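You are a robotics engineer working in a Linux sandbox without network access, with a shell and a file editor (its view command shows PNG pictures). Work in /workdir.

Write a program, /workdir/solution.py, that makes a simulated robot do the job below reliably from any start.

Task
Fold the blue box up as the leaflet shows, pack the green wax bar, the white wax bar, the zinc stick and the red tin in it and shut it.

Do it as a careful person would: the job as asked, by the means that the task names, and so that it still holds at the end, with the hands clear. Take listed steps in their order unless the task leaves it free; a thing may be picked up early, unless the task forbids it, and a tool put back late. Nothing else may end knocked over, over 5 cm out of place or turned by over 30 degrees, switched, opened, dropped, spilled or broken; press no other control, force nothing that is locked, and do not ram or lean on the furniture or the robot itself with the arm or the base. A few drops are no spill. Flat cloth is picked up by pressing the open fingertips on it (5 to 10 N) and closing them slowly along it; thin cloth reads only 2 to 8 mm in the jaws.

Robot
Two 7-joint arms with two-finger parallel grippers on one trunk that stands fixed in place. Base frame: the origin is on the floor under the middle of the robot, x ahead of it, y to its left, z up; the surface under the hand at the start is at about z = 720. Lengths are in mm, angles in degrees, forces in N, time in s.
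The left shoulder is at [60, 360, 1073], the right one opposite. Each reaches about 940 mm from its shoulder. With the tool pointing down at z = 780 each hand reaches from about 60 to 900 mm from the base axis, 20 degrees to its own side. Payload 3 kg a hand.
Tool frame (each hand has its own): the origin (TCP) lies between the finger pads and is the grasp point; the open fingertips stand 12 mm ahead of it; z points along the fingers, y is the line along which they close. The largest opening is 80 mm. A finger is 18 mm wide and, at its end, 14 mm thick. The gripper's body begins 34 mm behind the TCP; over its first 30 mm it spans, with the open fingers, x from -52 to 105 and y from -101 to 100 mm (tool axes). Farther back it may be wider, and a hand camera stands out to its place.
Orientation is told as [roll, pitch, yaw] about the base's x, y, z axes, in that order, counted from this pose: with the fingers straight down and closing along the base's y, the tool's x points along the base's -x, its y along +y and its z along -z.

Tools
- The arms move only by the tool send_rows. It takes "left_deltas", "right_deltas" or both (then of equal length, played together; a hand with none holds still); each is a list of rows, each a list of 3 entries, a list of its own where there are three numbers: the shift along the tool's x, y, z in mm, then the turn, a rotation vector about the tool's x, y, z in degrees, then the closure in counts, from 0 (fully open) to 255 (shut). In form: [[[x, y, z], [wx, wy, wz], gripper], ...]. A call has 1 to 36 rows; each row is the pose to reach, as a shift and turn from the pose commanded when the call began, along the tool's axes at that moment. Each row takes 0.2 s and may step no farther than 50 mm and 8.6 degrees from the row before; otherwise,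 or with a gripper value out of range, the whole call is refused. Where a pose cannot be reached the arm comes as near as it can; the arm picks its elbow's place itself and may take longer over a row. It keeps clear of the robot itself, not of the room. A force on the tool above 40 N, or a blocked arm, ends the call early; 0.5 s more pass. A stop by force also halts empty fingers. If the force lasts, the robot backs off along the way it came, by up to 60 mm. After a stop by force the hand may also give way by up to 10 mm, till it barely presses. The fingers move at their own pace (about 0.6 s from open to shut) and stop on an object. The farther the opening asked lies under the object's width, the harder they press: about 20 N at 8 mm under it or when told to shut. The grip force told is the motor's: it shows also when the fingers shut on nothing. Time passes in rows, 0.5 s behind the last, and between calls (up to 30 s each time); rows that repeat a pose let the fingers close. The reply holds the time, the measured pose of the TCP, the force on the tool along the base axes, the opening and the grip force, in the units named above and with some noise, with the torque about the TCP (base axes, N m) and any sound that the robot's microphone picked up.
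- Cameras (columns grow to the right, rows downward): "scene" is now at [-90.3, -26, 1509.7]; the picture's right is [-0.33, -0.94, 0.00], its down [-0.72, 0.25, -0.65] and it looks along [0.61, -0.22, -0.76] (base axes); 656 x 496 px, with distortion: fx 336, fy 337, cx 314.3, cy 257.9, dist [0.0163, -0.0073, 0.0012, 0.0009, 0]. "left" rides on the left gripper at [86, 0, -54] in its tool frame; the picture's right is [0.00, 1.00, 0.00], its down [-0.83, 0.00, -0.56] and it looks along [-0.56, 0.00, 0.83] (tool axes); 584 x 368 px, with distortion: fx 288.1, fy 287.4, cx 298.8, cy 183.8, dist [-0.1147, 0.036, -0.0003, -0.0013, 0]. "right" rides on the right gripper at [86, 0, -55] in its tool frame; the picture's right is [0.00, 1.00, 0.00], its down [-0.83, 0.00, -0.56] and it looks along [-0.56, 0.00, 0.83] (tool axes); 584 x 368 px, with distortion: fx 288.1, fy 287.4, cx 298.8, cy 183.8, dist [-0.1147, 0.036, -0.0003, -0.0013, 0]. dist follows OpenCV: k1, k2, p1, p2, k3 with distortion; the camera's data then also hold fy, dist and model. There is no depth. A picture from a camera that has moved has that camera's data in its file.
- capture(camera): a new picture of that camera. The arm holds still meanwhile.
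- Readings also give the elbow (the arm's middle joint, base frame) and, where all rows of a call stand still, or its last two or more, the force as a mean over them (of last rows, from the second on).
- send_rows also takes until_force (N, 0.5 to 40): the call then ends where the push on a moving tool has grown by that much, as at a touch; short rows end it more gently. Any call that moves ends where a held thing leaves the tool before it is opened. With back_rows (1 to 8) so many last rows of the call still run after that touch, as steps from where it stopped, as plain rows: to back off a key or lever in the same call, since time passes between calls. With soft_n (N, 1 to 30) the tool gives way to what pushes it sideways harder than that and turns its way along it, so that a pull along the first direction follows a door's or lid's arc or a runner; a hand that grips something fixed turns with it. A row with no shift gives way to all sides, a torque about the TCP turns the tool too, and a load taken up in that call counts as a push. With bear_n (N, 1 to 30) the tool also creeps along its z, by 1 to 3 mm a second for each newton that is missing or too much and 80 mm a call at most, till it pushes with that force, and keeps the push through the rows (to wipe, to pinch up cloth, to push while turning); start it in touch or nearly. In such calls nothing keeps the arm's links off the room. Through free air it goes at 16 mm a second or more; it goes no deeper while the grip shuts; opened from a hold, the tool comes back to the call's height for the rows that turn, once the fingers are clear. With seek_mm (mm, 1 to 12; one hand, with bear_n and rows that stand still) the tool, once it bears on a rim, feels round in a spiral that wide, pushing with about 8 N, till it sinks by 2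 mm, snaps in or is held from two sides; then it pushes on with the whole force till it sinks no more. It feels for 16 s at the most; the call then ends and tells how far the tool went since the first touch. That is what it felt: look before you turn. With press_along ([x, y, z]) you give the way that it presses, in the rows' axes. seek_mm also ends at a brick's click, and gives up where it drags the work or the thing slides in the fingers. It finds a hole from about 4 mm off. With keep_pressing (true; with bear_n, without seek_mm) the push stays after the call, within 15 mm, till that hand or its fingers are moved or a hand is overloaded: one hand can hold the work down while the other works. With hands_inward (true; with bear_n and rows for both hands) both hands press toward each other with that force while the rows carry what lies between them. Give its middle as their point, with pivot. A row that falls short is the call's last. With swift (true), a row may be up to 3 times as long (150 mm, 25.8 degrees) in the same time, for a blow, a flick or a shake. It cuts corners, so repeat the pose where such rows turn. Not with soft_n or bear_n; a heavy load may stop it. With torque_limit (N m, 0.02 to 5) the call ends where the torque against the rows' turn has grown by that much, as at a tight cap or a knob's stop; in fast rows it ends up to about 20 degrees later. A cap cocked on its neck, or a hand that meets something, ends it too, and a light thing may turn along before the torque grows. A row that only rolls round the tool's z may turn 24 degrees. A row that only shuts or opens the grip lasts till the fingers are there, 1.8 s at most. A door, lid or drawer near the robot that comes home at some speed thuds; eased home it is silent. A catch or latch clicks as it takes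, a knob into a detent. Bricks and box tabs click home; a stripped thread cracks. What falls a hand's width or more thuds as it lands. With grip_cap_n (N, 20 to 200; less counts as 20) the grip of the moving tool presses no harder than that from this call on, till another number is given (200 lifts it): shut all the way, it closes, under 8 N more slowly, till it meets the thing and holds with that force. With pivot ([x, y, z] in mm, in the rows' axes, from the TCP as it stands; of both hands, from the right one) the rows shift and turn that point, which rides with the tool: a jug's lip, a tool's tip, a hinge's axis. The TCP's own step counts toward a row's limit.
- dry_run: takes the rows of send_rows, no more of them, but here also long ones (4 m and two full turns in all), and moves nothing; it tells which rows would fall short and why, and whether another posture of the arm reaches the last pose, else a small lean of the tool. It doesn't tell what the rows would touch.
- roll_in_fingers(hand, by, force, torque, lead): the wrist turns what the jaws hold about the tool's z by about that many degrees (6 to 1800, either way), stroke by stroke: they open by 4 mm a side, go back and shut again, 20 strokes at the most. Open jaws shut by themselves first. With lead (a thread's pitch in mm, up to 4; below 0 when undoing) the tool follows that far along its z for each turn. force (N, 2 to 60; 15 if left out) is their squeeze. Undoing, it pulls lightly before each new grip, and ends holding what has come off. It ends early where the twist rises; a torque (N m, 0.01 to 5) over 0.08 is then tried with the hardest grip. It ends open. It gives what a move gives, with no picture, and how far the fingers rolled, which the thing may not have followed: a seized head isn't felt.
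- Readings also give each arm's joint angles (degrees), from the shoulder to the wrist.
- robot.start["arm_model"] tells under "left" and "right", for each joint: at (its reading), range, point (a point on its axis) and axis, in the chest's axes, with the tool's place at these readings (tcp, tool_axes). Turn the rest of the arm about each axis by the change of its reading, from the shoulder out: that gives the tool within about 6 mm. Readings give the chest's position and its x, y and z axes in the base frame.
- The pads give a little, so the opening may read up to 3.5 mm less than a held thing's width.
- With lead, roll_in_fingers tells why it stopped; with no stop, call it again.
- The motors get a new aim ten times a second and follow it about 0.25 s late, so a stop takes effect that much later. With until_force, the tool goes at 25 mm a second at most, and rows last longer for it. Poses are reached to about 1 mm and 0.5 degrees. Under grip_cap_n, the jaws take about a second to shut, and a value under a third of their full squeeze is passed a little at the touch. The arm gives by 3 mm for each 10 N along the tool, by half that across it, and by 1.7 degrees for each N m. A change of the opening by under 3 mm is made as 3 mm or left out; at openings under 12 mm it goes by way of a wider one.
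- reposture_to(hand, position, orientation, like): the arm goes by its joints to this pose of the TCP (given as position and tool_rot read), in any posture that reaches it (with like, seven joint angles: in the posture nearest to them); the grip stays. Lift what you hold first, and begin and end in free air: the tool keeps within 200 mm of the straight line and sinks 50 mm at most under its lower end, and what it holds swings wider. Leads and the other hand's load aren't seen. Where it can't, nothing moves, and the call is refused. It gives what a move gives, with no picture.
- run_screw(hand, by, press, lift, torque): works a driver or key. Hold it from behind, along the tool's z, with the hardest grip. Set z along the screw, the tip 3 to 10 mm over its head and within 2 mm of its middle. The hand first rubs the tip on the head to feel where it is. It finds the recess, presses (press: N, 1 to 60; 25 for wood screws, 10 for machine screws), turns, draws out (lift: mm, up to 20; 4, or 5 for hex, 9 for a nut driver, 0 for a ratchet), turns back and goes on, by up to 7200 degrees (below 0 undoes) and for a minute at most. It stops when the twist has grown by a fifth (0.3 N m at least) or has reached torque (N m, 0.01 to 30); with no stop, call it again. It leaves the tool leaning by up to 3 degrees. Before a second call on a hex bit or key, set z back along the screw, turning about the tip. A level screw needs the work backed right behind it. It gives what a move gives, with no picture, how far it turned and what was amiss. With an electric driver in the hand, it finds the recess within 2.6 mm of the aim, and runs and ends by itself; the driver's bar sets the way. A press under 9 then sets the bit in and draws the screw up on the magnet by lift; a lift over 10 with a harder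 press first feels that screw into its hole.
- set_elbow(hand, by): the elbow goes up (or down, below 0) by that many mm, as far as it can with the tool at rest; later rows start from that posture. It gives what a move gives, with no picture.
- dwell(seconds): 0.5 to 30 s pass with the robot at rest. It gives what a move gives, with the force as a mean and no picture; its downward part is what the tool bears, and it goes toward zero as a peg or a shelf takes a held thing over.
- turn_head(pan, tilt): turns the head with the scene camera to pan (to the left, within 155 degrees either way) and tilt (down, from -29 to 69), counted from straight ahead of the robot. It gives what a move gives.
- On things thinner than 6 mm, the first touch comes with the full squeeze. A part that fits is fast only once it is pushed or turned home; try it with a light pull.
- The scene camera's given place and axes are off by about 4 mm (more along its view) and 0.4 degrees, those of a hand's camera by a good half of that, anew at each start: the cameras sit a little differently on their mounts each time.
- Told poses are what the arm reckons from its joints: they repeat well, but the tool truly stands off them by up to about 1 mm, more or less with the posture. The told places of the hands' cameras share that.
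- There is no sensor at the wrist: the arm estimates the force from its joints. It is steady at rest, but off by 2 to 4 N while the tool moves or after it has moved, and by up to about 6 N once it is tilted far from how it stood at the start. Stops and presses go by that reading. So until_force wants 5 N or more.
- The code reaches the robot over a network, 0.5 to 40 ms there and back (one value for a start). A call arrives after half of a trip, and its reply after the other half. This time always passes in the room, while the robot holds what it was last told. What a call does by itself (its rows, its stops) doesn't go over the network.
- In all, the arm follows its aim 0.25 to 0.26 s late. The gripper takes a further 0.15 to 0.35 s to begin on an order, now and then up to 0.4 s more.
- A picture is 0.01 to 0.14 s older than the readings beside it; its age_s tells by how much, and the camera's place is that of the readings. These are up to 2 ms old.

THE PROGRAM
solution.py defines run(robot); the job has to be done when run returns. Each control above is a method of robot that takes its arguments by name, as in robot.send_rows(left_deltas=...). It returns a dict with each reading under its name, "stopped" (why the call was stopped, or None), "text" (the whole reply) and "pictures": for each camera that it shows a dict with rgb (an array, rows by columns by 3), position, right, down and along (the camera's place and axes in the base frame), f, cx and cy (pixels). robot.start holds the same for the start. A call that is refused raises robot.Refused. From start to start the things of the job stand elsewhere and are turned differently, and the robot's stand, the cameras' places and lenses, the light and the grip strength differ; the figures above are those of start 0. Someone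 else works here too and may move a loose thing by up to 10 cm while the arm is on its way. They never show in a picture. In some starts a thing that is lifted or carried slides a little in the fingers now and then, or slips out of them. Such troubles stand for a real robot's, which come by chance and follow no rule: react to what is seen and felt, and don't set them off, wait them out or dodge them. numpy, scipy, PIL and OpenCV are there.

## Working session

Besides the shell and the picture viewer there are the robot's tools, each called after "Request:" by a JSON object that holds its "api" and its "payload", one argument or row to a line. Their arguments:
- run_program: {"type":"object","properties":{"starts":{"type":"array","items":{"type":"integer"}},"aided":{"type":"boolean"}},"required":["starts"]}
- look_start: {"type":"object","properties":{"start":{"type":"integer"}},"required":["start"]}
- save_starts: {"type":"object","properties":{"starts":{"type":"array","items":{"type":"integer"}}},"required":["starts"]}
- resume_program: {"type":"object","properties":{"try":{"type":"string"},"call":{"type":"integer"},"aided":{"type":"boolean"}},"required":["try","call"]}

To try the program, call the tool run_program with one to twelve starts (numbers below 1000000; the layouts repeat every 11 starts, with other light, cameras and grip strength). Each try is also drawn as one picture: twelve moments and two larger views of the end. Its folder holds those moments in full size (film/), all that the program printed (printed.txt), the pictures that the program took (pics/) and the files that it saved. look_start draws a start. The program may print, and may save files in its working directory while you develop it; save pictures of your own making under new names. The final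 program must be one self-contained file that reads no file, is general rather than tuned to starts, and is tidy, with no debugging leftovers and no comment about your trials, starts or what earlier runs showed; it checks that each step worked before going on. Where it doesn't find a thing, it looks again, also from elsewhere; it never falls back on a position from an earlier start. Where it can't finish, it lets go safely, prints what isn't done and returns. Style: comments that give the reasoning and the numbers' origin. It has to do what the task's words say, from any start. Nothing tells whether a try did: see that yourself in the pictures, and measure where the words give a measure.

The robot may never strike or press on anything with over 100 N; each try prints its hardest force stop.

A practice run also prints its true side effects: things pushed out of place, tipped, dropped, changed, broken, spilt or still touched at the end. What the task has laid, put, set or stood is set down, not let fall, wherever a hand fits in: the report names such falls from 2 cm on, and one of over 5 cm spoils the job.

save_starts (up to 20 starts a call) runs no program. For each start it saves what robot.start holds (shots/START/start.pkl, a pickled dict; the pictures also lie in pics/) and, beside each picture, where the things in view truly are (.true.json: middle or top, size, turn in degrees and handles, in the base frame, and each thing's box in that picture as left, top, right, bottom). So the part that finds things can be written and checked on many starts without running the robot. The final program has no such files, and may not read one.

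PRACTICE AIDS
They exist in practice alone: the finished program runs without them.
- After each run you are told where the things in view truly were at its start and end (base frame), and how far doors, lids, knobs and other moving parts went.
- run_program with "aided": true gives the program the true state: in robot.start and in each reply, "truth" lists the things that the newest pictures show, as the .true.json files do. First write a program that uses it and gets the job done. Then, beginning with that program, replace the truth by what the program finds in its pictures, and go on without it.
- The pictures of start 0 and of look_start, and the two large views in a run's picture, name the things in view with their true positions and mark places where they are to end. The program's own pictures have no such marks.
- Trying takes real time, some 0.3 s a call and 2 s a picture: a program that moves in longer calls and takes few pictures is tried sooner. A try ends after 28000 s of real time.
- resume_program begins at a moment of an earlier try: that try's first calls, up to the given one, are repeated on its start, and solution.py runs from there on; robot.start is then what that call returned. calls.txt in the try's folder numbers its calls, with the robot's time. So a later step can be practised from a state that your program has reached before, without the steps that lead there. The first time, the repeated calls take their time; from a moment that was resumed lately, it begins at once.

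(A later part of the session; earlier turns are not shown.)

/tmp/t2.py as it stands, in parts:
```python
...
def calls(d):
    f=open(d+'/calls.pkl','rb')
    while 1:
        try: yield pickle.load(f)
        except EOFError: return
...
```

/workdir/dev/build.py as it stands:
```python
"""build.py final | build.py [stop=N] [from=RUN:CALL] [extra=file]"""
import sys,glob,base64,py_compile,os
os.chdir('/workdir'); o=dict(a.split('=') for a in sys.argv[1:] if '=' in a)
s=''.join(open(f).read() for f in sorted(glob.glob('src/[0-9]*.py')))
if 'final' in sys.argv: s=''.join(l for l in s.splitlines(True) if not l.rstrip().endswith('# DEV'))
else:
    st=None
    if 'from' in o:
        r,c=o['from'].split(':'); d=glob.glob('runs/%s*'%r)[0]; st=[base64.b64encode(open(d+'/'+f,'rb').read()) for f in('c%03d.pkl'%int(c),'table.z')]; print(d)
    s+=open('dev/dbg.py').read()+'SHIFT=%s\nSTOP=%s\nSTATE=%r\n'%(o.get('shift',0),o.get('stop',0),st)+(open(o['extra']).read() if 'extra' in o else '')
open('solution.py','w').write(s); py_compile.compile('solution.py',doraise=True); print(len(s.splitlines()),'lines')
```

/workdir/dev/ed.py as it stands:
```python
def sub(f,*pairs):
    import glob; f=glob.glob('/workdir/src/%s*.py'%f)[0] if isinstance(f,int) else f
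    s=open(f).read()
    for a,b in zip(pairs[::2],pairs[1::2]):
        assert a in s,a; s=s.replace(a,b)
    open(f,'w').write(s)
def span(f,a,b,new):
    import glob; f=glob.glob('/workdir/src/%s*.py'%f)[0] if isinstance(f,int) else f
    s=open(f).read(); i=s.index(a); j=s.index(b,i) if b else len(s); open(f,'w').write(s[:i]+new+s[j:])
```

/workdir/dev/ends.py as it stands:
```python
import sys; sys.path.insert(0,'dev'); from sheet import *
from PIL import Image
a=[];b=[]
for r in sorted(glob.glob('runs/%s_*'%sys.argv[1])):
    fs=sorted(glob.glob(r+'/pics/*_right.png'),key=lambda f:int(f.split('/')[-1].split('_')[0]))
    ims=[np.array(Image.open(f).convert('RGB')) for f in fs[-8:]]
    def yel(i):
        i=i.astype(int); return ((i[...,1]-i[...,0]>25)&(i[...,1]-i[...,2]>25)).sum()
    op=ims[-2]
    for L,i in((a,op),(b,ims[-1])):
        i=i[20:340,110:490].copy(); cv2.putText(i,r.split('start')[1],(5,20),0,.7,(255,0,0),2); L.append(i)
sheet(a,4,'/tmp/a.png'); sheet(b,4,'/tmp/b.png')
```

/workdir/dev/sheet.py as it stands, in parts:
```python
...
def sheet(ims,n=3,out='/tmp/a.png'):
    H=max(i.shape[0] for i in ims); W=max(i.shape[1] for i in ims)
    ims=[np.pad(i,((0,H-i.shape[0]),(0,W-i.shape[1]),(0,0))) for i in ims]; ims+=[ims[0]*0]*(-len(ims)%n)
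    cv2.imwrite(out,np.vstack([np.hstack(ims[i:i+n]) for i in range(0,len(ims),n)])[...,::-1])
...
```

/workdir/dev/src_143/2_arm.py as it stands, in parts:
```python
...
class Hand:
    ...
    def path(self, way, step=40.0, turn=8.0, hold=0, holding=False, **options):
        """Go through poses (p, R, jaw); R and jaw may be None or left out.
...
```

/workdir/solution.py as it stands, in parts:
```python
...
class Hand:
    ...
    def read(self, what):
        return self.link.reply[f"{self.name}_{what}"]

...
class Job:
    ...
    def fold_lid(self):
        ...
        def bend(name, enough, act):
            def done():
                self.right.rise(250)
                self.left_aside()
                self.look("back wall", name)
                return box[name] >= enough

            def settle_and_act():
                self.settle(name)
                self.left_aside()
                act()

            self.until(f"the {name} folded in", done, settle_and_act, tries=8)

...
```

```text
truly, at the start (base frame, mm): blue box middle [637.0, -303.0, 721.0], turned -91.0 degrees; green wax bar middle [463.0, -51.0, 732.0], turned 23.0 degrees; blue box inside top [639.0, -303.0, 723.0], turned -91.0 degrees; white wax bar middle [595.0, -18.0, 732.0], turned -58.0 degrees; zinc stick middle [639.0, -587.0, 733.0], turned 74.0 degrees; red tin middle [644.0, -488.0, 731.0], turned 134.0 degrees; leaflet middle [820.0, 121.0, 853.0], turned -78.0 degrees; blue box left front ear middle [550.0, -191.0, 721.0], turned to 0.0 degrees (shut 90.0, open 0.0); blue box left side middle [640.0, -192.0, 721.0], turned to 0.0 degrees (shut 90.0, open 0.0); blue box left back ear middle [728.0, -194.0, 721.0], turned to 0.0 degrees (shut 90.0, open 0.0); blue box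 front wall middle [548.0, -301.0, 721.0], turned to -0.0 degrees (shut 90.0, open 0.0); blue box wall top middle [526.0, -301.0, 721.0], turned to -0.0 degrees (shut 90.0, open 0.0); blue box inner wall middle [503.0, -301.0, 721.0], turned to 0.0 degrees (shut 90.0, open 0.0); blue box left lid wing middle [814.0, -206.0, 721.0], turned to 0.0 degrees (shut 90.0, open 0.0)
truly, at the end (base frame, mm): blue box middle [537.0, -211.0, 721.0], turned -165.0 degrees; green wax bar middle [586.0, -188.0, 735.0], turned -75.0 degrees; blue box inside top [538.0, -213.0, 723.0], turned -165.0 degrees; white wax bar middle [484.0, -214.0, 735.0], turned -75.0 degrees; blue box lid middle [539.0, -218.0, 760.0], turned to 93.9 degrees (shut 90.0, open 0.0); blue box left back ear middle [621.0, -257.0, 741.0], turned to 89.3 degrees (shut 90.0, open 0.0); blue box back wall middle [555.0, -279.0, 741.0], turned to 86.8 degrees (shut 90.0, open 0.0); blue box left lid wing middle [622.0, -193.0, 745.0], turned to 93.3 degrees (shut 90.0, open 0.0); blue box left side middle [626.0, -187.0, 741.0], turned to 89.8 degrees (shut 90.0, open 0.0); blue box wall top middle [520.0, -147.0, 761.0], turned to 88.7 degrees (shut 90.0, open 0.0); blue box right back ear middle [487.0, -293.0, 741.0], turned to 89.2 degrees (shut 90.0, open 0.0); blue box lid flap middle [522.0, -155.0, 744.0], turned to 85.3 degrees (shut 90.0, open 0.0); blue box inner wall middle [521.0, -151.0, 742.0], turned to 90.2 degrees (shut 90.0, open 0.0); blue box left front ear middle [585.0, -130.0, 741.0], turned to 89.5 degrees (shut 90.0, open 0.0); blue box right lid wing middle [455.0, -238.0, 745.0], turned to 94.3 degrees (shut 90.0, open 0.0); blue box front wall middle [519.0, -144.0, 741.0],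 turned to 89.2 degrees (shut 90.0, open 0.0)
truly, parts that move: blue box left front ear turns from 90 (shut) to 0 (open) degrees: 0 at the start, -54 to 152.2 on the way, 89.5 at the end; blue box left side turns from 90 (shut) to 0 (open) degrees: 0 at the start, 0 to 155.3 on the way, 89.8 at the end; blue box left back ear turns from 90 (shut) to 0 (open) degrees: 0 at the start, -54.5 to 159.3 on the way, 89.3 at the end; blue box front wall turns from 90 (shut) to 0 (open) degrees: -0 at the start, -0.1 to 90.8 on the way, 89.2 at the end; blue box wall top turns from 90 (shut) to 0 (open) degrees: -0 at the start, -0 to 98.8 on the way, 88.7 at the end; blue box inner wall turns from 90 (shut) to 0 (open) degrees: 0 at the start, -0.6 to 103.8 on the way, 90.2 at the end; blue box left lid wing turns from 90 (shut) to 0 (open) degrees: 0 at the start, -0.1 to 159.5 on the way, 93.3 at the end; blue box back wall turns from 90 (shut) to 0 (open) degrees: -0 at the start, -0.5 to 91.7 on the way, 86.8 at the end
Getting the white wax bar out of the way: the jaws did not get the white wax bar
The box is folded, packed and shut.

start 317: the program ran to its end; ended at 1525 s after 798 calls; force stops 0; side effects: none; picture: runs/144_start317/film.png
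truly, at the start (base frame, mm): blue box middle [463.0, -449.0, 721.0], turned -60.0 degrees; green wax bar middle [517.0, -91.0, 732.0], turned -121.0 degrees; blue box inside top [465.0, -448.0, 723.0], turned -60.0 degrees; white wax bar middle [526.0, -208.0, 732.0], turned -75.0 degrees; zinc stick middle [601.0, -627.0, 733.0], turned 60.0 degrees; red tin middle [497.0, -765.0, 731.0], turned -70.0 degrees; blue box inner wall middle [347.0, -516.0, 721.0], turned to -0.0 degrees (shut 90.0, open 0.0); blue box wall top middle [366.0, -505.0, 721.0], turned to -0.0 degrees (shut 90.0, open 0.0); blue box front wall middle [386.0, -493.0, 721.0], turned to -0.0 degrees (shut 90.0, open 0.0); blue box right front ear middle [441.0, -590.0, 721.0], turned to 0.0 degrees (shut 90.0, open 0.0); blue box left front ear middle [330.0, -398.0, 721.0], turned to -0.0 degrees (shut 90.0, open 0.0); leaflet middle [784.0, -52.0, 853.0], turned -98.0 degrees; blue box right side middle [519.0, -545.0, 721.0], turned to 0.0 degrees (shut 90.0, open 0.0); blue box left side middle [407.0, -353.0, 721.0], turned to 0.0 degrees (shut 90.0, open 0.0); blue box left lid wing middle [563.0, -273.0, 721.0], turned to 0.0 degrees (shut 90.0, open 0.0); blue box back wall middle [540.0, -404.0, 721.0], turned to -0.0 degrees (shut 90.0, open 0.0)
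truly, at the end (base frame, mm): blue box middle [504.0, -256.0, 721.0], turned -167.0 degrees; green wax bar middle [554.0, -235.0, 735.0], turned -77.0 degrees; blue box inside top [504.0, -258.0, 723.0], turned -167.0 degrees; white wax bar middle [451.0, -258.0, 735.0], turned -77.0 degrees; blue box lid middle [506.0, -263.0, 760.0], turned to 93.5 degrees (shut 90.0, open 0.0); blue box left back ear middle [586.0, -305.0, 740.0], turned to 89.3 degrees (shut 90.0, open 0.0); blue box back wall middle [519.0, -325.0, 741.0], turned to 86.8 degrees (shut 90.0, open 0.0); blue box left lid wing middle [589.0, -242.0, 746.0], turned to 94.5 degrees (shut 90.0, open 0.0); blue box left side middle [593.0, -236.0, 741.0], turned to 91.3 degrees (shut 90.0, open 0.0); blue box wall top middle [489.0, -192.0, 761.0], turned to 88.9 degrees (shut 90.0, open 0.0); blue box right back ear middle [451.0, -336.0, 741.0], turned to 89.2 degrees (shut 90.0, open 0.0); blue box lid flap middle [491.0, -200.0, 745.0], turned to 85.7 degrees (shut 90.0, open 0.0); blue box inner wall middle [490.0, -196.0, 742.0], turned to 90.1 degrees (shut 90.0, open 0.0); blue box right lid wing middle [421.0, -280.0, 746.0], turned to 93.5 degrees (shut 90.0, open 0.0); blue box front wall middle [489.0, -189.0, 741.0], turned to 89.2 degrees (shut 90.0, open 0.0); blue box right side middle [414.0, -276.0, 741.0], turned to 89.0 degrees (shut 90.0, open 0.0)
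truly, parts that move: blue box inner wall turns from 90 (shut) to 0 (open) degrees: -0 at the start, -0.3 to 104.9 on the way, 90.1 at the end; blue box wall top turns from 90 (shut) to 0 (open) degrees: -0 at the start, -0 to 98.7 on the way, 88.9 at the end; blue box front wall turns from 90 (shut) to 0 (open) degrees: -0 at the start, -0.1 to 91.6 on the way, 89.2 at the end; blue box right front ear turns from 90 (shut) to 0 (open) degrees: 0 at the start, -27.8 to 154.4 on the way, 89.5 at the end; blue box left front ear turns from 90 (shut) to 0 (open) degrees: -0 at the start, -59.2 to 150.6 on the way, 89.5 at the end; blue box right side turns from 90 (shut) to 0 (open) degrees: 0 at the start, 0 to 148 on the way, 89 at the end; blue box left side turns from 90 (shut) to 0 (open) degrees: 0 at the start, 0 to 156.7 on the way, 91.3 at the end; blue box left lid wing turns from 90 (shut) to 0 (open) degrees: 0 at the start, -0.1 to 159.1 on the way, 94.5 at the end
Sliding the box: stopped in row 22 (right hand): the force on the tool changed by as much as was asked; the commanded pose now lies on the row's line, as far along as the tool got
Sliding the box: stopped in row 13 (right hand): the force on the tool changed by as much as was asked; the commanded pose now lies on the row's line, as far along as the tool got
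The box is folded, packed and shut.

start 318: the program ran to its end; ended at 1393 s after 718 calls; force stops 0; side effects: none; picture: runs/144_start318/film.png
truly, at the start (base frame, mm): blue box middle [713.0, -192.0, 721.0], turned 91.0 degrees; green wax bar middle [488.0, 2.0, 732.0], turned 103.0 degrees; blue box inside top [711.0, -192.0, 723.0], turned 91.0 degrees; white wax bar middle [650.0, 38.0, 732.0], turned 30.0 degrees; zinc stick middle [650.0, -586.0, 733.0], turned 127.0 degrees; red tin middle [799.0, -470.0, 731.0], turned 125.0 degrees; blue box left lid wing middle [539.0, -295.0, 721.0], turned to 0.0 degrees (shut 90.0, open 0.0); blue box left back ear middle [626.0, -304.0, 721.0], turned to 0.0 degrees (shut 90.0, open 0.0); blue box lid flap middle [461.0, -194.0, 721.0], turned to 0.0 degrees (shut 90.0, open 0.0); blue box lid middle [541.0, -194.0, 721.0], turned to 0.0 degrees (shut 90.0, open 0.0); blue box right back ear middle [624.0, -82.0, 721.0], turned to 0.0 degrees (shut 90.0, open 0.0); blue box back wall middle [624.0, -193.0, 721.0], turned to -0.0 degrees (shut 90.0, open 0.0); blue box right side middle [712.0, -81.0, 721.0], turned to 0.0 degrees (shut 90.0, open 0.0); blue box right lid wing middle [537.0, -92.0, 721.0], turned to 0.0 degrees (shut 90.0, open 0.0); blue box left side middle [714.0, -303.0, 721.0], turned to 0.0 degrees (shut 90.0, open 0.0); blue box right front ear middle [802.0, -80.0, 721.0], turned to 0.0 degrees (shut 90.0, open 0.0)
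truly, at the end (base frame, mm): blue box middle [567.0, -179.0, 721.0], turned -174.0 degrees; blue box inside top [567.0, -181.0, 723.0], turned -174.0 degrees; white wax bar middle [514.0, -174.0, 735.0], turned 96.0 degrees; red tin middle [566.0, -169.0, 734.0], turned 160.0 degrees; blue box lid middle [568.0, -186.0, 760.0], turned to 93.6 degrees (shut 90.0, open 0.0); blue box left back ear middle [643.0, -237.0, 741.0], turned to 89.2 degrees (shut 90.0, open 0.0); blue box back wall middle [575.0, -249.0, 741.0], turned to 86.7 degrees (shut 90.0, open 0.0); blue box left lid wing middle [654.0, -174.0, 746.0], turned to 89.4 degrees (shut 90.0, open 0.0); blue box left side middle [658.0, -169.0, 741.0], turned to 89.5 degrees (shut 90.0, open 0.0); blue box wall top middle [560.0, -113.0, 761.0], turned to 87.1 degrees (shut 90.0, open 0.0); blue box right back ear middle [505.0, -252.0, 741.0], turned to 89.2 degrees (shut 90.0, open 0.0); blue box lid flap middle [561.0, -122.0, 744.0], turned to 85.6 degrees (shut 90.0, open 0.0); blue box inner wall middle [560.0, -117.0, 742.0], turned to 91.8 degrees (shut 90.0, open 0.0); blue box left front ear middle [627.0, -106.0, 741.0], turned to 89.5 degrees (shut 90.0, open 0.0); blue box right lid wing middle [481.0, -193.0, 746.0], turned to 87.5 degrees (shut 90.0, open 0.0); blue box front wall middle [560.0, -110.0, 741.0], turned to 89.2 degrees (shut 90.0, open 0.0)
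truly, parts that move: blue box left lid wing turns from 90 (shut) to 0 (open) degrees: 0 at the start, 0 to 158.7 on the way, 89.4 at the end; blue box left back ear turns from 90 (shut) to 0 (open) degrees: 0 at the start, -36.8 to 157.6 on the way, 89.2 at the end; blue box lid flap turns from 90 (shut) to 0 (open) degrees: 0 at the start, 0 to 101.5 on the way, 85.6 at the end; blue box lid turns from 90 (shut) to 0 (open) degrees: 0 at the start, 0 to 93.6 on the way, 93.6 at the end; blue box right back ear turns from 90 (shut) to 0 (open) degrees: 0 at the start, -21.6 to 155.4 on the way, 89.2 at the end; blue box back wall turns from 90 (shut) to 0 (open) degrees: -0 at the start, -0.5 to 91.1 on the way, 86.7 at the end; blue box right side turns from 90 (shut) to 0 (open) degrees: 0 at the start, 0 to 145.4 on the way, 89 at the end; blue box right lid wing turns from 90 (shut) to 0 (open) degrees: 0 at the start, 0 to 142.9 on the way, 87.5 at the end
Getting the zinc stick out of the way: the jaws did not get the zinc stick
The box is folded, packed and shut.

start 319: the program ran to its end; ended at 1895 s after 976 calls; force stops 1, the hardest at 43 N; side effects: none; picture: runs/144_start319/film.png
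truly, at the start (base frame, mm): blue box middle [682.0, -387.0, 721.0], turned 61.0 degrees; green wax bar middle [535.0, -81.0, 732.0], turned 129.0 degrees; blue box inside top [680.0, -387.0, 723.0], turned 61.0 degrees; white wax bar middle [445.0, -22.0, 732.0], turned 76.0 degrees; zinc stick middle [495.0, -570.0, 733.0], turned -40.0 degrees; red tin middle [574.0, -564.0, 731.0], turned 84.0 degrees; blue box left lid wing middle [480.0, -393.0, 721.0], turned to 0.0 degrees (shut 90.0, open 0.0); blue box left back ear middle [551.0, -443.0, 721.0], turned to 0.0 degrees (shut 90.0, open 0.0); leaflet middle [893.0, -3.0, 853.0], turned -72.0 degrees; blue box lid flap middle [461.0, -267.0, 721.0], turned to 0.0 degrees (shut 90.0, open 0.0); blue box lid middle [530.0, -305.0, 721.0], turned to 0.0 degrees (shut 90.0, open 0.0); blue box left side middle [628.0, -485.0, 721.0], turned to 0.0 degrees (shut 90.0, open 0.0); blue box right lid wing middle [577.0, -215.0, 721.0], turned to 0.0 degrees (shut 90.0, open 0.0); blue box back wall middle [604.0, -345.0, 721.0], turned to -0.0 degrees (shut 90.0, open 0.0); blue box right back ear middle [657.0, -248.0, 721.0], turned to 0.0 degrees (shut 90.0, open 0.0); blue box right side middle [735.0, -290.0, 721.0], turned to 0.0 degrees (shut 90.0, open 0.0)
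truly, at the end (base frame, mm): blue box middle [543.0, -206.0, 721.0], turned -169.0 degrees; green wax bar middle [593.0, -184.0, 735.0], turned 101.0 degrees; blue box inside top [543.0, -207.0, 723.0], turned -169.0 degrees; blue box lid middle [544.0, -213.0, 760.0], turned to 93.5 degrees (shut 90.0, open 0.0); blue box back wall middle [556.0, -275.0, 741.0], turned to 86.8 degrees (shut 90.0, open 0.0); blue box left lid wing middle [628.0, -194.0, 746.0], turned to 95.2 degrees (shut 90.0, open 0.0); blue box left side middle [633.0, -188.0, 741.0], turned to 89.4 degrees (shut 90.0, open 0.0); blue box wall top middle [530.0, -141.0, 761.0], turned to 87.6 degrees (shut 90.0, open 0.0); blue box right back ear middle [487.0, -284.0, 741.0], turned to 89.2 degrees (shut 90.0, open 0.0); blue box lid flap middle [532.0, -149.0, 745.0], turned to 85.7 degrees (shut 90.0, open 0.0); blue box inner wall middle [531.0, -145.0, 742.0], turned to 91.4 degrees (shut 90.0, open 0.0); blue box right lid wing middle [459.0, -227.0, 746.0], turned to 93.8 degrees (shut 90.0, open 0.0); blue box front wall middle [530.0, -138.0, 741.0], turned to 89.2 degrees (shut 90.0, open 0.0); blue box right side middle [453.0, -223.0, 741.0], turned to 89.0 degrees (shut 90.0, open 0.0); blue box right front ear middle [464.0, -154.0, 741.0], turned to 89.5 degrees (shut 90.0, open 0.0); leaflet middle [893.0, -3.0, 853.0], turned -72.0 degrees
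truly, parts that move: blue box left lid wing turns from 90 (shut) to 0 (open) degrees: 0 at the start, 0 to 160.1 on the way, 95.2 at the end; blue box left back ear turns from 90 (shut) to 0 (open) degrees: 0 at the start, -44.2 to 157.4 on the way, 89.2 at the end; blue box lid flap turns from 90 (shut) to 0 (open) degrees: 0 at the start, 0 to 101.9 on the way, 85.7 at the end; blue box lid turns from 90 (shut) to 0 (open) degrees: 0 at the start, 0 to 93.5 on the way, 93.5 at the end; blue box left side turns from 90 (shut) to 0 (open) degrees: 0 at the start, 0 to 152.3 on the way, 89.4 at the end; blue box right lid wing turns from 90 (shut) to 0 (open) degrees: 0 at the start, 0 to 158 on the way, 93.8 at the end; blue box back wall turns from 90 (shut) to 0 (open) degrees: -0 at the start, -0.5 to 90.8 on the way, 86.8 at the end; blue box right back ear turns from 90 (shut) to 0 (open) degrees: 0 at the start, -20.2 to 156.9 on the way, 89.2 at the end
Getting the left lid wing folded in: stopped in row 6 (left hand): the force on the tool passed its limit at 43 N (the readings are from after the stop); the commanded pose is now the measured one
The box is folded, packed and shut.
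```

```bash
cd /workdir && cmp solution.py dev/final_143.py && cmp solution.py runs/144_start319/solution.py && echo same && python3 dev/ends.py 144 && for d in runs/143_* runs/144_*; do grep -v "^The box is folded" $d/printed.txt | cut -c1-130 | sed "s/^/${d: -3} /"; done
```

```text
same
300 Getting the front wall rolled over and locked: stopped in row 8 (left hand): the force on the tool passed its limit at 40 N (the r
301 Sliding the box: stopped in row 9 (right hand): the force on the tool changed by as much as was asked; the commanded pose now lies
301 Sliding the box: stopped in row 36 (right hand): the force on the tool changed by as much as was asked; the commanded pose now lie
303 Getting the white wax bar out of the way: stopped in row 3 (right hand): the held thing left the tool; the commanded pose is now t
303 Getting the white wax bar out of the way: the jaws did not get the white wax bar
304 Getting the green wax bar out of the way: stopped in row 5 (right hand): the held thing left the tool; the commanded pose is now t
305 Getting the red tin packed: the jaws did not get the red tin
306 Getting the white wax bar out of the way: stopped in row 5 (right hand): the held thing left the tool; the commanded pose is now t
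306 Sliding the box: stopped in row 36 (right hand): the force on the tool changed by as much as was asked; the commanded pose now lie
306 Getting the front wall rolled over and locked: stopped in row 5 (left hand): the force on the tool passed its limit at 40 N (the r
307 Getting the left lid wing folded in: stopped in row 7 (left hand): the force on the tool passed its limit at 40 N (the readings ar
308 Getting the zinc stick packed: stopped in row 1 (right hand): the force on the tool passed its limit at 40 N (the readings are fro
310 Getting the white wax bar out of the way: the jaws did not get the white wax bar
310 Getting the white wax bar packed: stopped in row 5 (right hand): the held thing left the tool; the commanded pose is now the measu
310 Getting the zinc stick packed: stopped in row 13 (right hand): the held thing left the tool; the commanded pose is now the measure
313 Getting the green wax bar out of the way: the fingers met something beside the green wax bar
313 Getting the green wax bar out of the way: the fingers met something beside the green wax bar
314 Getting the white wax bar out of the way: the jaws did not get the white wax bar
314 Getting the right lid wing folded in: the right arm falls short
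316 Getting the white wax bar out of the way: the jaws did not get the white wax bar
317 Sliding the box: stopped in row 22 (right hand): the force on the tool changed by as much as was asked; the commanded pose now lie
317 Sliding the box: stopped in row 13 (right hand): the force on the tool changed by as much as was asked; the commanded pose now lie
318 Getting the zinc stick out of the way: the jaws did not get the zinc stick
319 Getting the left lid wing folded in: stopped in row 6 (left hand): the force on the tool passed its limit at 43 N (the readings ar
```

View /tmp/a.png

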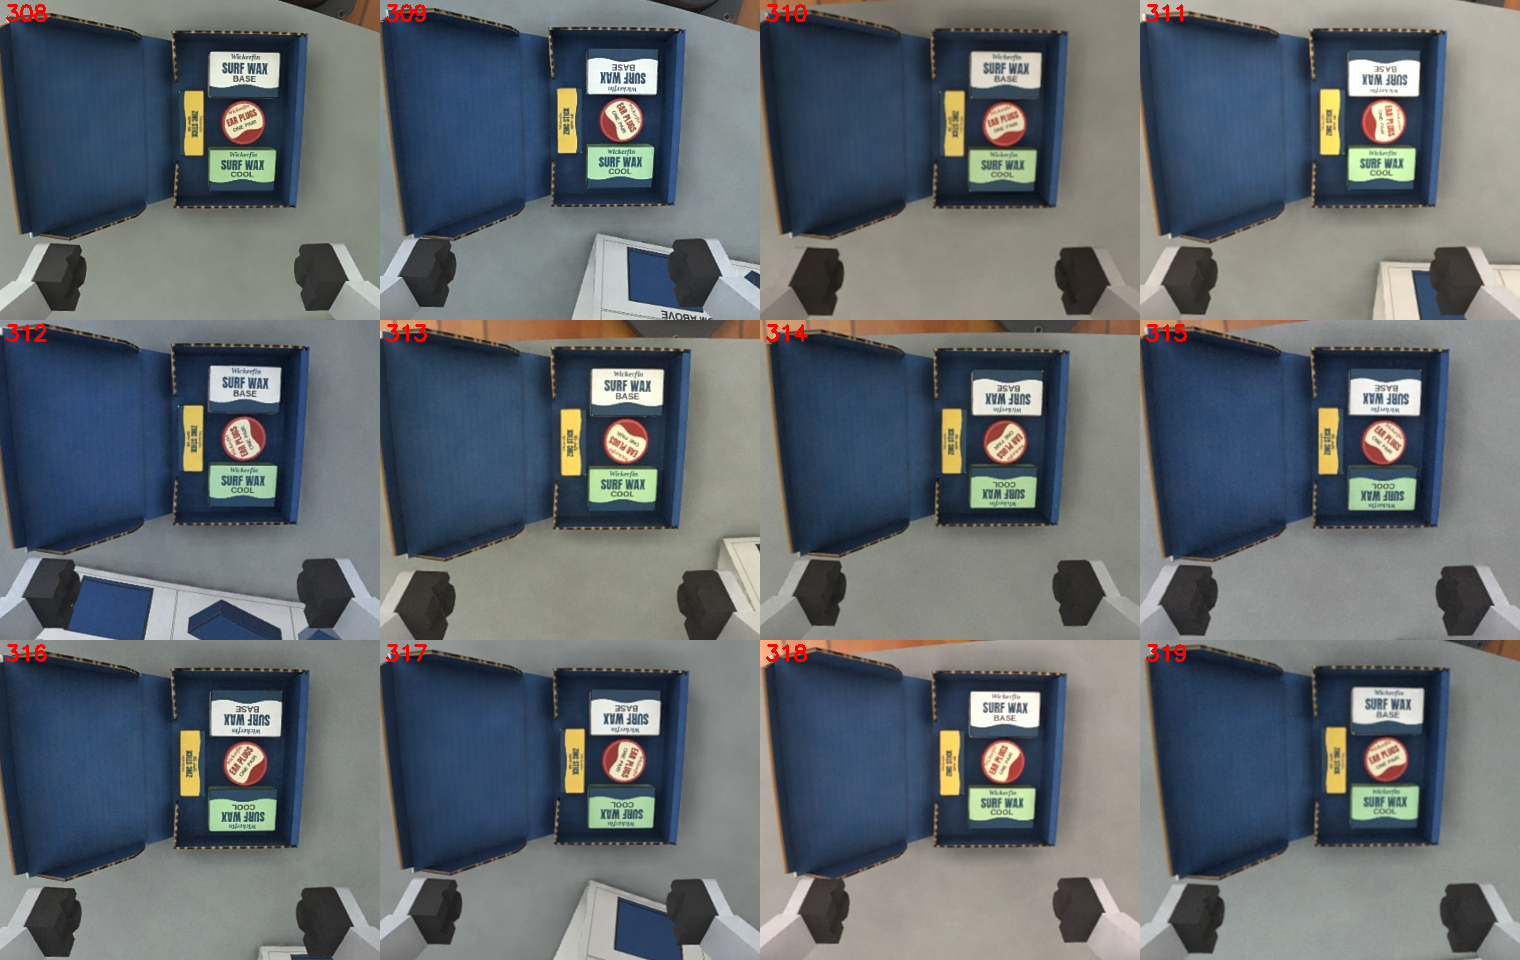

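View /tmp/b.png

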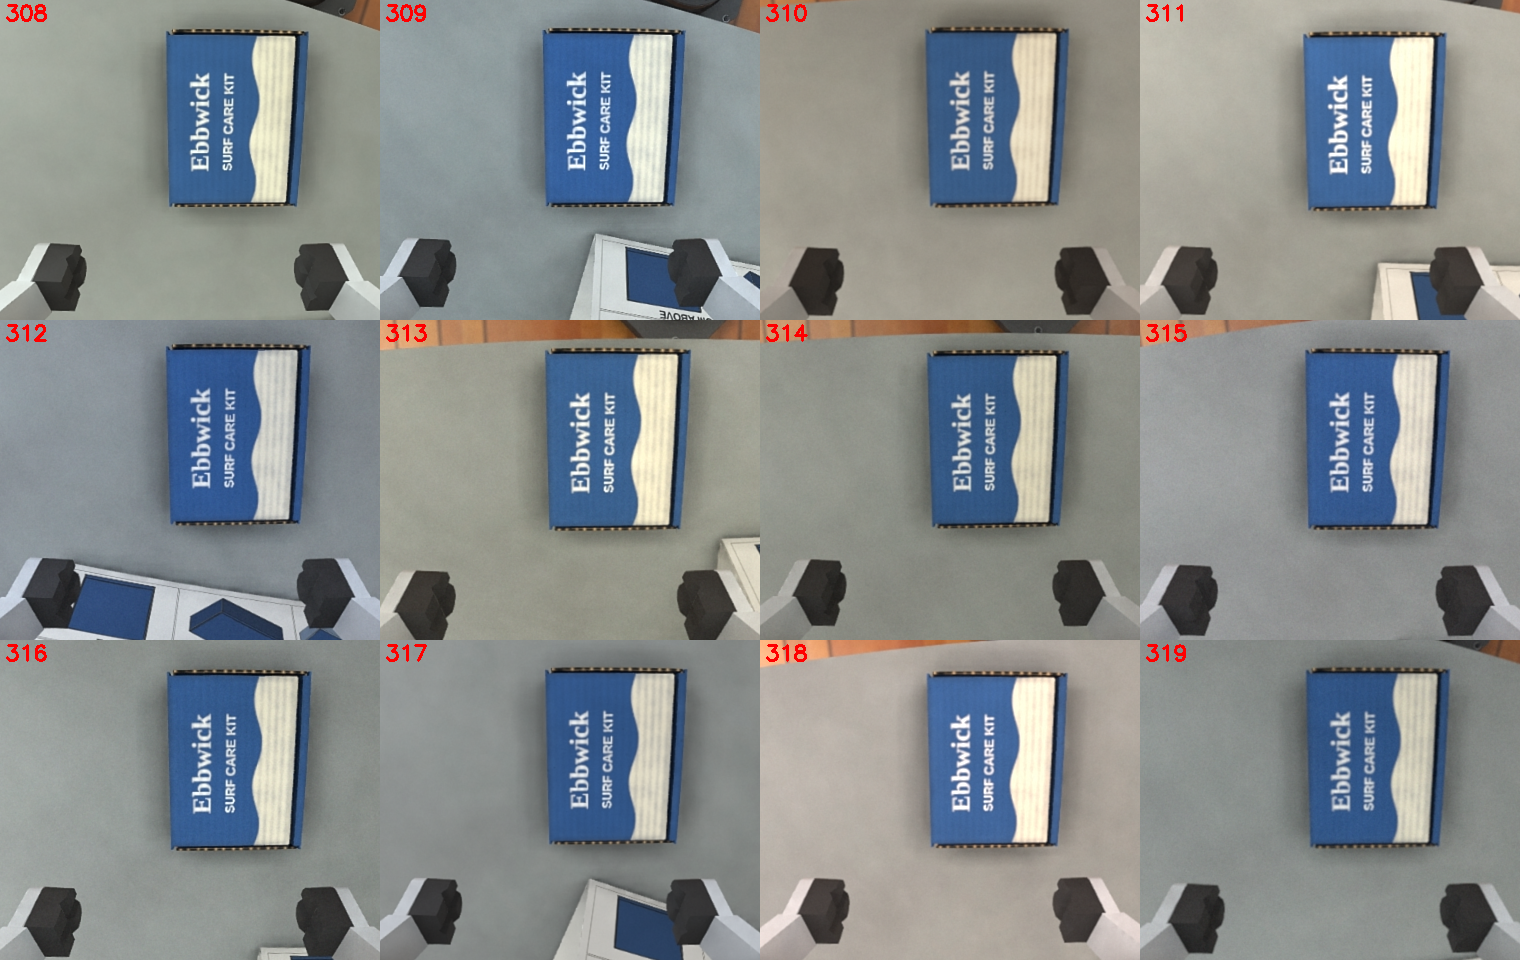

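View /workdir/runs/144_start319/film.png

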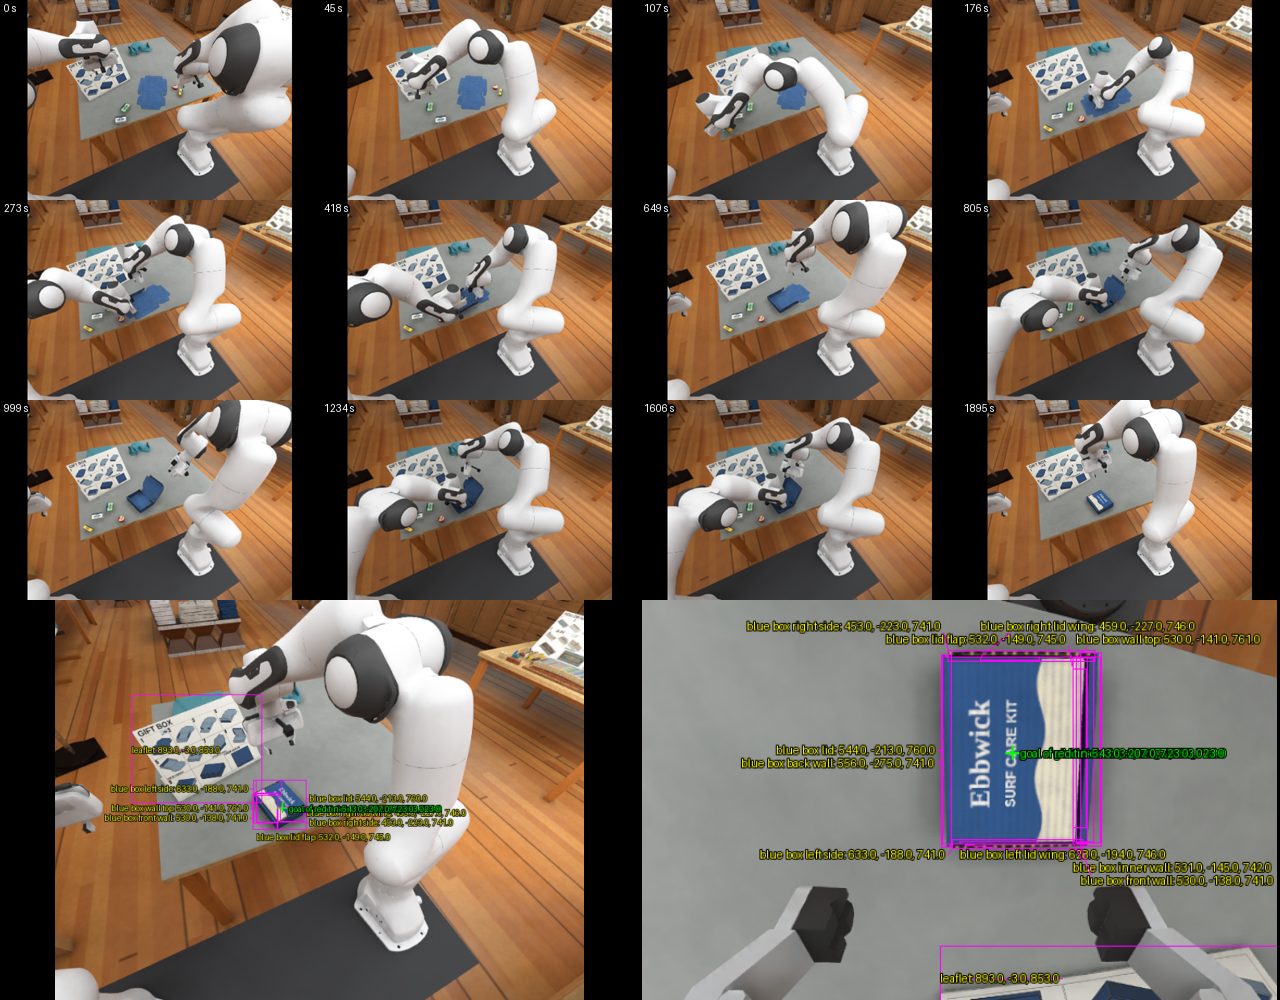

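```bash
cd /workdir && python3 - <<'E'
import re,glob
for d in sorted(glob.glob('runs/14[34]_*')):
    L=[l.split() for l in open(d+'/calls.txt')]
    out=''.join({'reposture_to':'F','send_rows':'.','dwell':'w'}.get(l[3],' [%s]'%l[0]) for l in L)
    sq=re.findall(r'F\.{17,}w\.{5,}F\.+F\.*F? ?\[(\d+)\]',out)
    print(d[-3:],len(sq),sq)
    if d.endswith('319'): print(out[out.index('[4',200):])
E
cat dev/sheet.py | head -20; ls runs/144_start319/pics | tail -70 | tr '\n' ' '
```

```text
297 3 ['512', '593', '636']
298 2 ['541', '611']
299 2 ['562', '631']
300 2 ['574', '644']
301 2 ['562', '647']
302 2 ['486', '566']
303 2 ['542', '612']
304 2 ['543', '613']
305 5 ['512', '579', '623', '676', '717']
306 4 ['589', '657', '699', '752']
307 3 ['465', '543', '596']
308 3 ['530', '572', '641']
309 3 ['563', '604', '683']
310 2 ['514', '583']
311 2 ['535', '606']
312 2 ['504', '582']
313 3 ['560', '602', '683']
314 3 ['519', '595', '675']
315 2 ['524', '606']
316 3 ['558', '601', '668']
317 3 ['561', '629', '671']
318 2 ['509', '591']
319 8 ['507', '552', '605', '672', '713', '755', '796', '849']
[415]F [417]FF.....F....w......F.F [440]F [442]FF......F....w......F.F [466]FF.....F....................w........F.F [507]FF.....F........................w........F.F [552].F.......F [563]FF......F....................w........F.F [605]F [607]FF......F....w......F.F [631]FF.....F....................w........F.F [672]FF.....F....................w........F.F [713]FF......F....................w........F.F [755]FF.....F....................w........F.F [796].F.......F [807]FF......F....................w.......F..F [849]FF [852]F [854].F..........F [868]F [870]F [872]F [874].F..........F [888]F [890]F [892]F [894]F [896].F.......F [907]F [909]F [911]F [913]F [915]F..........F [928]F [930]F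 [932]F [934].F..........F [948]F [950]FF [953]F..F............w...FF [976]
import pickle,cv2,numpy as np,glob,sys
def load(f):
    d=pickle.load(open(f,'rb')); d['pic']['rgb']=cv2.imdecode(d['pic']['rgb'],1); return d
def sheet(ims,n=3,out='/tmp/a.png'):
    H=max(i.shape[0] for i in ims); W=max(i.shape[1] for i in ims)
    ims=[np.pad(i,((0,H-i.shape[0]),(0,W-i.shape[1]),(0,0))) for i in ims]; ims+=[ims[0]*0]*(-len(ims)%n)
    cv2.imwrite(out,np.vstack([np.hstack(ims[i:i+n]) for i in range(0,len(ims),n)])[...,::-1])
if __name__=='__main__': sheet([load(f)['pic']['rgb'] for f in sys.argv[1:]])
468_right.json 468_right.png 470_right.json 470_right.png 494_right.json 494_right.png 496_right.json 496_right.png 521_right.json 521_right.png 564_right.json 564_right.png 610_right.json 610_right.png 622_right.json 622_right.png 665_right.json 665_right.png 667_right.json 667_right.png 692_right.json 692_right.png 734_right.json 734_right.png 776_right.json 776_right.png 819_right.json 819_right.png 861_right.json 861_right.png 872_right.json 872_right.png 915_right.json 915_right.png 918_right.json 918_right.png 920_right.json 920_right.png 935_right.json 935_right.png 937_right.json 937_right.png 939_right.json 939_right.png 941_right.json 941_right.png 955_right.json 955_right.png 957_right.json 957_right.png 959_right.json 959_right.png 961_right.json 961_right.png 963_right.json 963_right.png 974_right.json 974_right.png 976_right.json 976_right.png 978_right.json 978_right.png 980_right.json 980_right.png 982_right.json 982_right.png 996_right.json 996_right.png 998_right.json 998_right.png 
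```

```bash
cd /workdir && python3 - <<'E'
import sys; sys.path.insert(0,'dev'); from sheet import *
from PIL import Image
a=[]
for n in (564,610,665,692,734,776,819,861,915):
    i=np.array(Image.open(f'runs/144_start319/pics/{n}_right.png').convert('RGB'))[0:330,120:580].copy(); cv2.putText(i,str(n),(5,20),0,.7,(255,0,0),2); a.append(i)
sheet(a,3,'/tmp/c.png')
E
```

```text
(no output)
```

View /tmp/c.png

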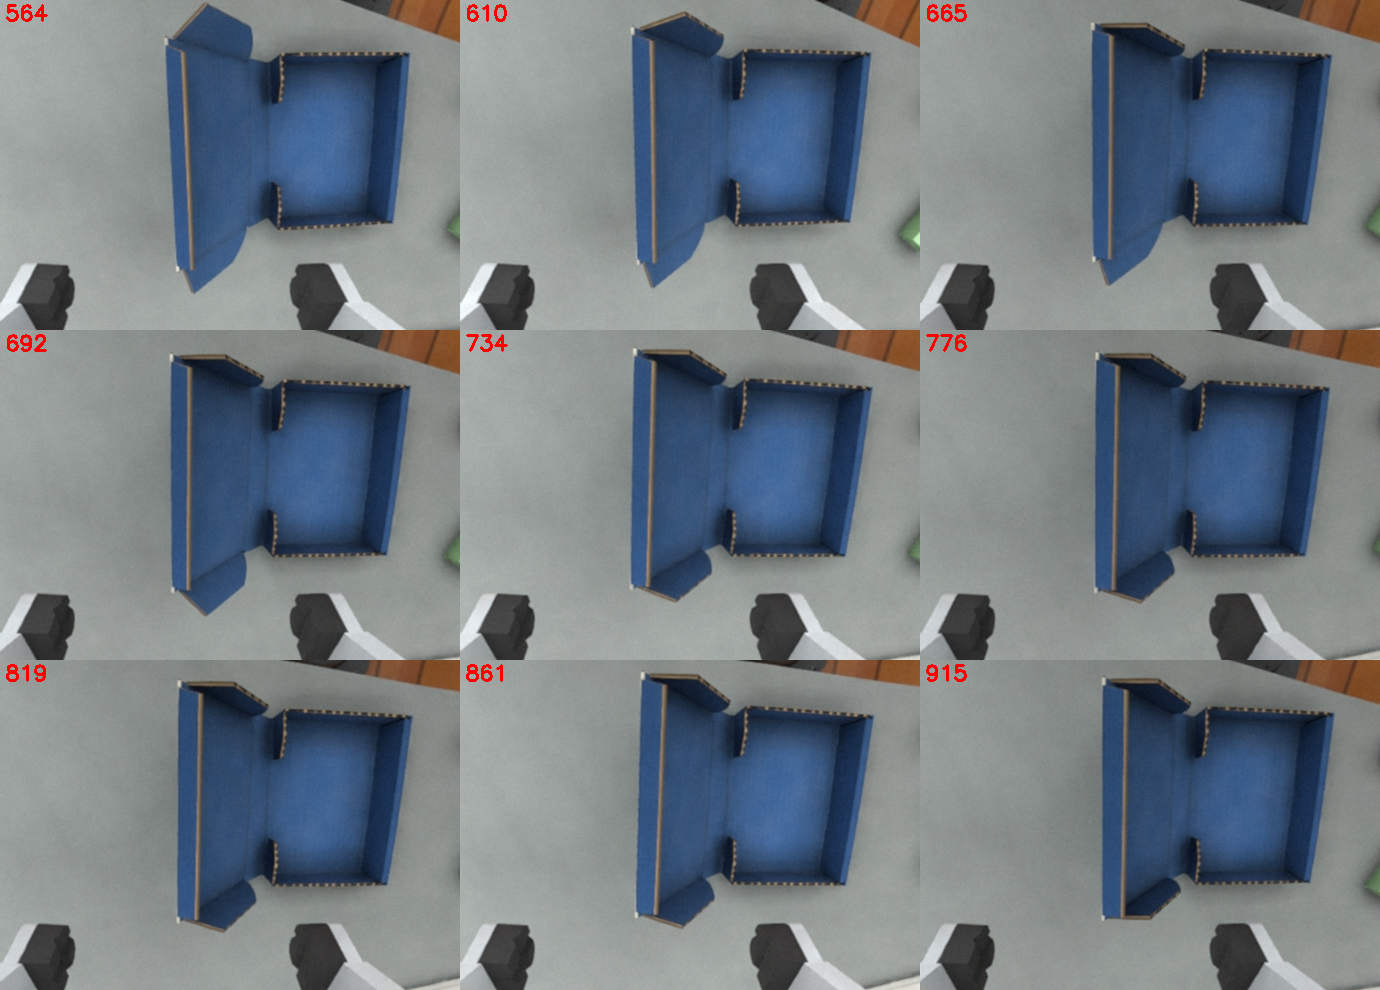

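```bash
cd /workdir && python3 - <<'E'
exec(open('dev/ed.py').read())
sub(6,'done, settle_and_act, tries=8)','done, settle_and_act, tries=16)')
E
python3 dev/build.py final && diff solution.py dev/final_143.py; cp solution.py dev/final_145.py
```

```text
1914 lines
1785c1785
<             self.until(f"the {name} folded in", done, settle_and_act, tries=16)
---
>             self.until(f"the {name} folded in", done, settle_and_act, tries=8)
```

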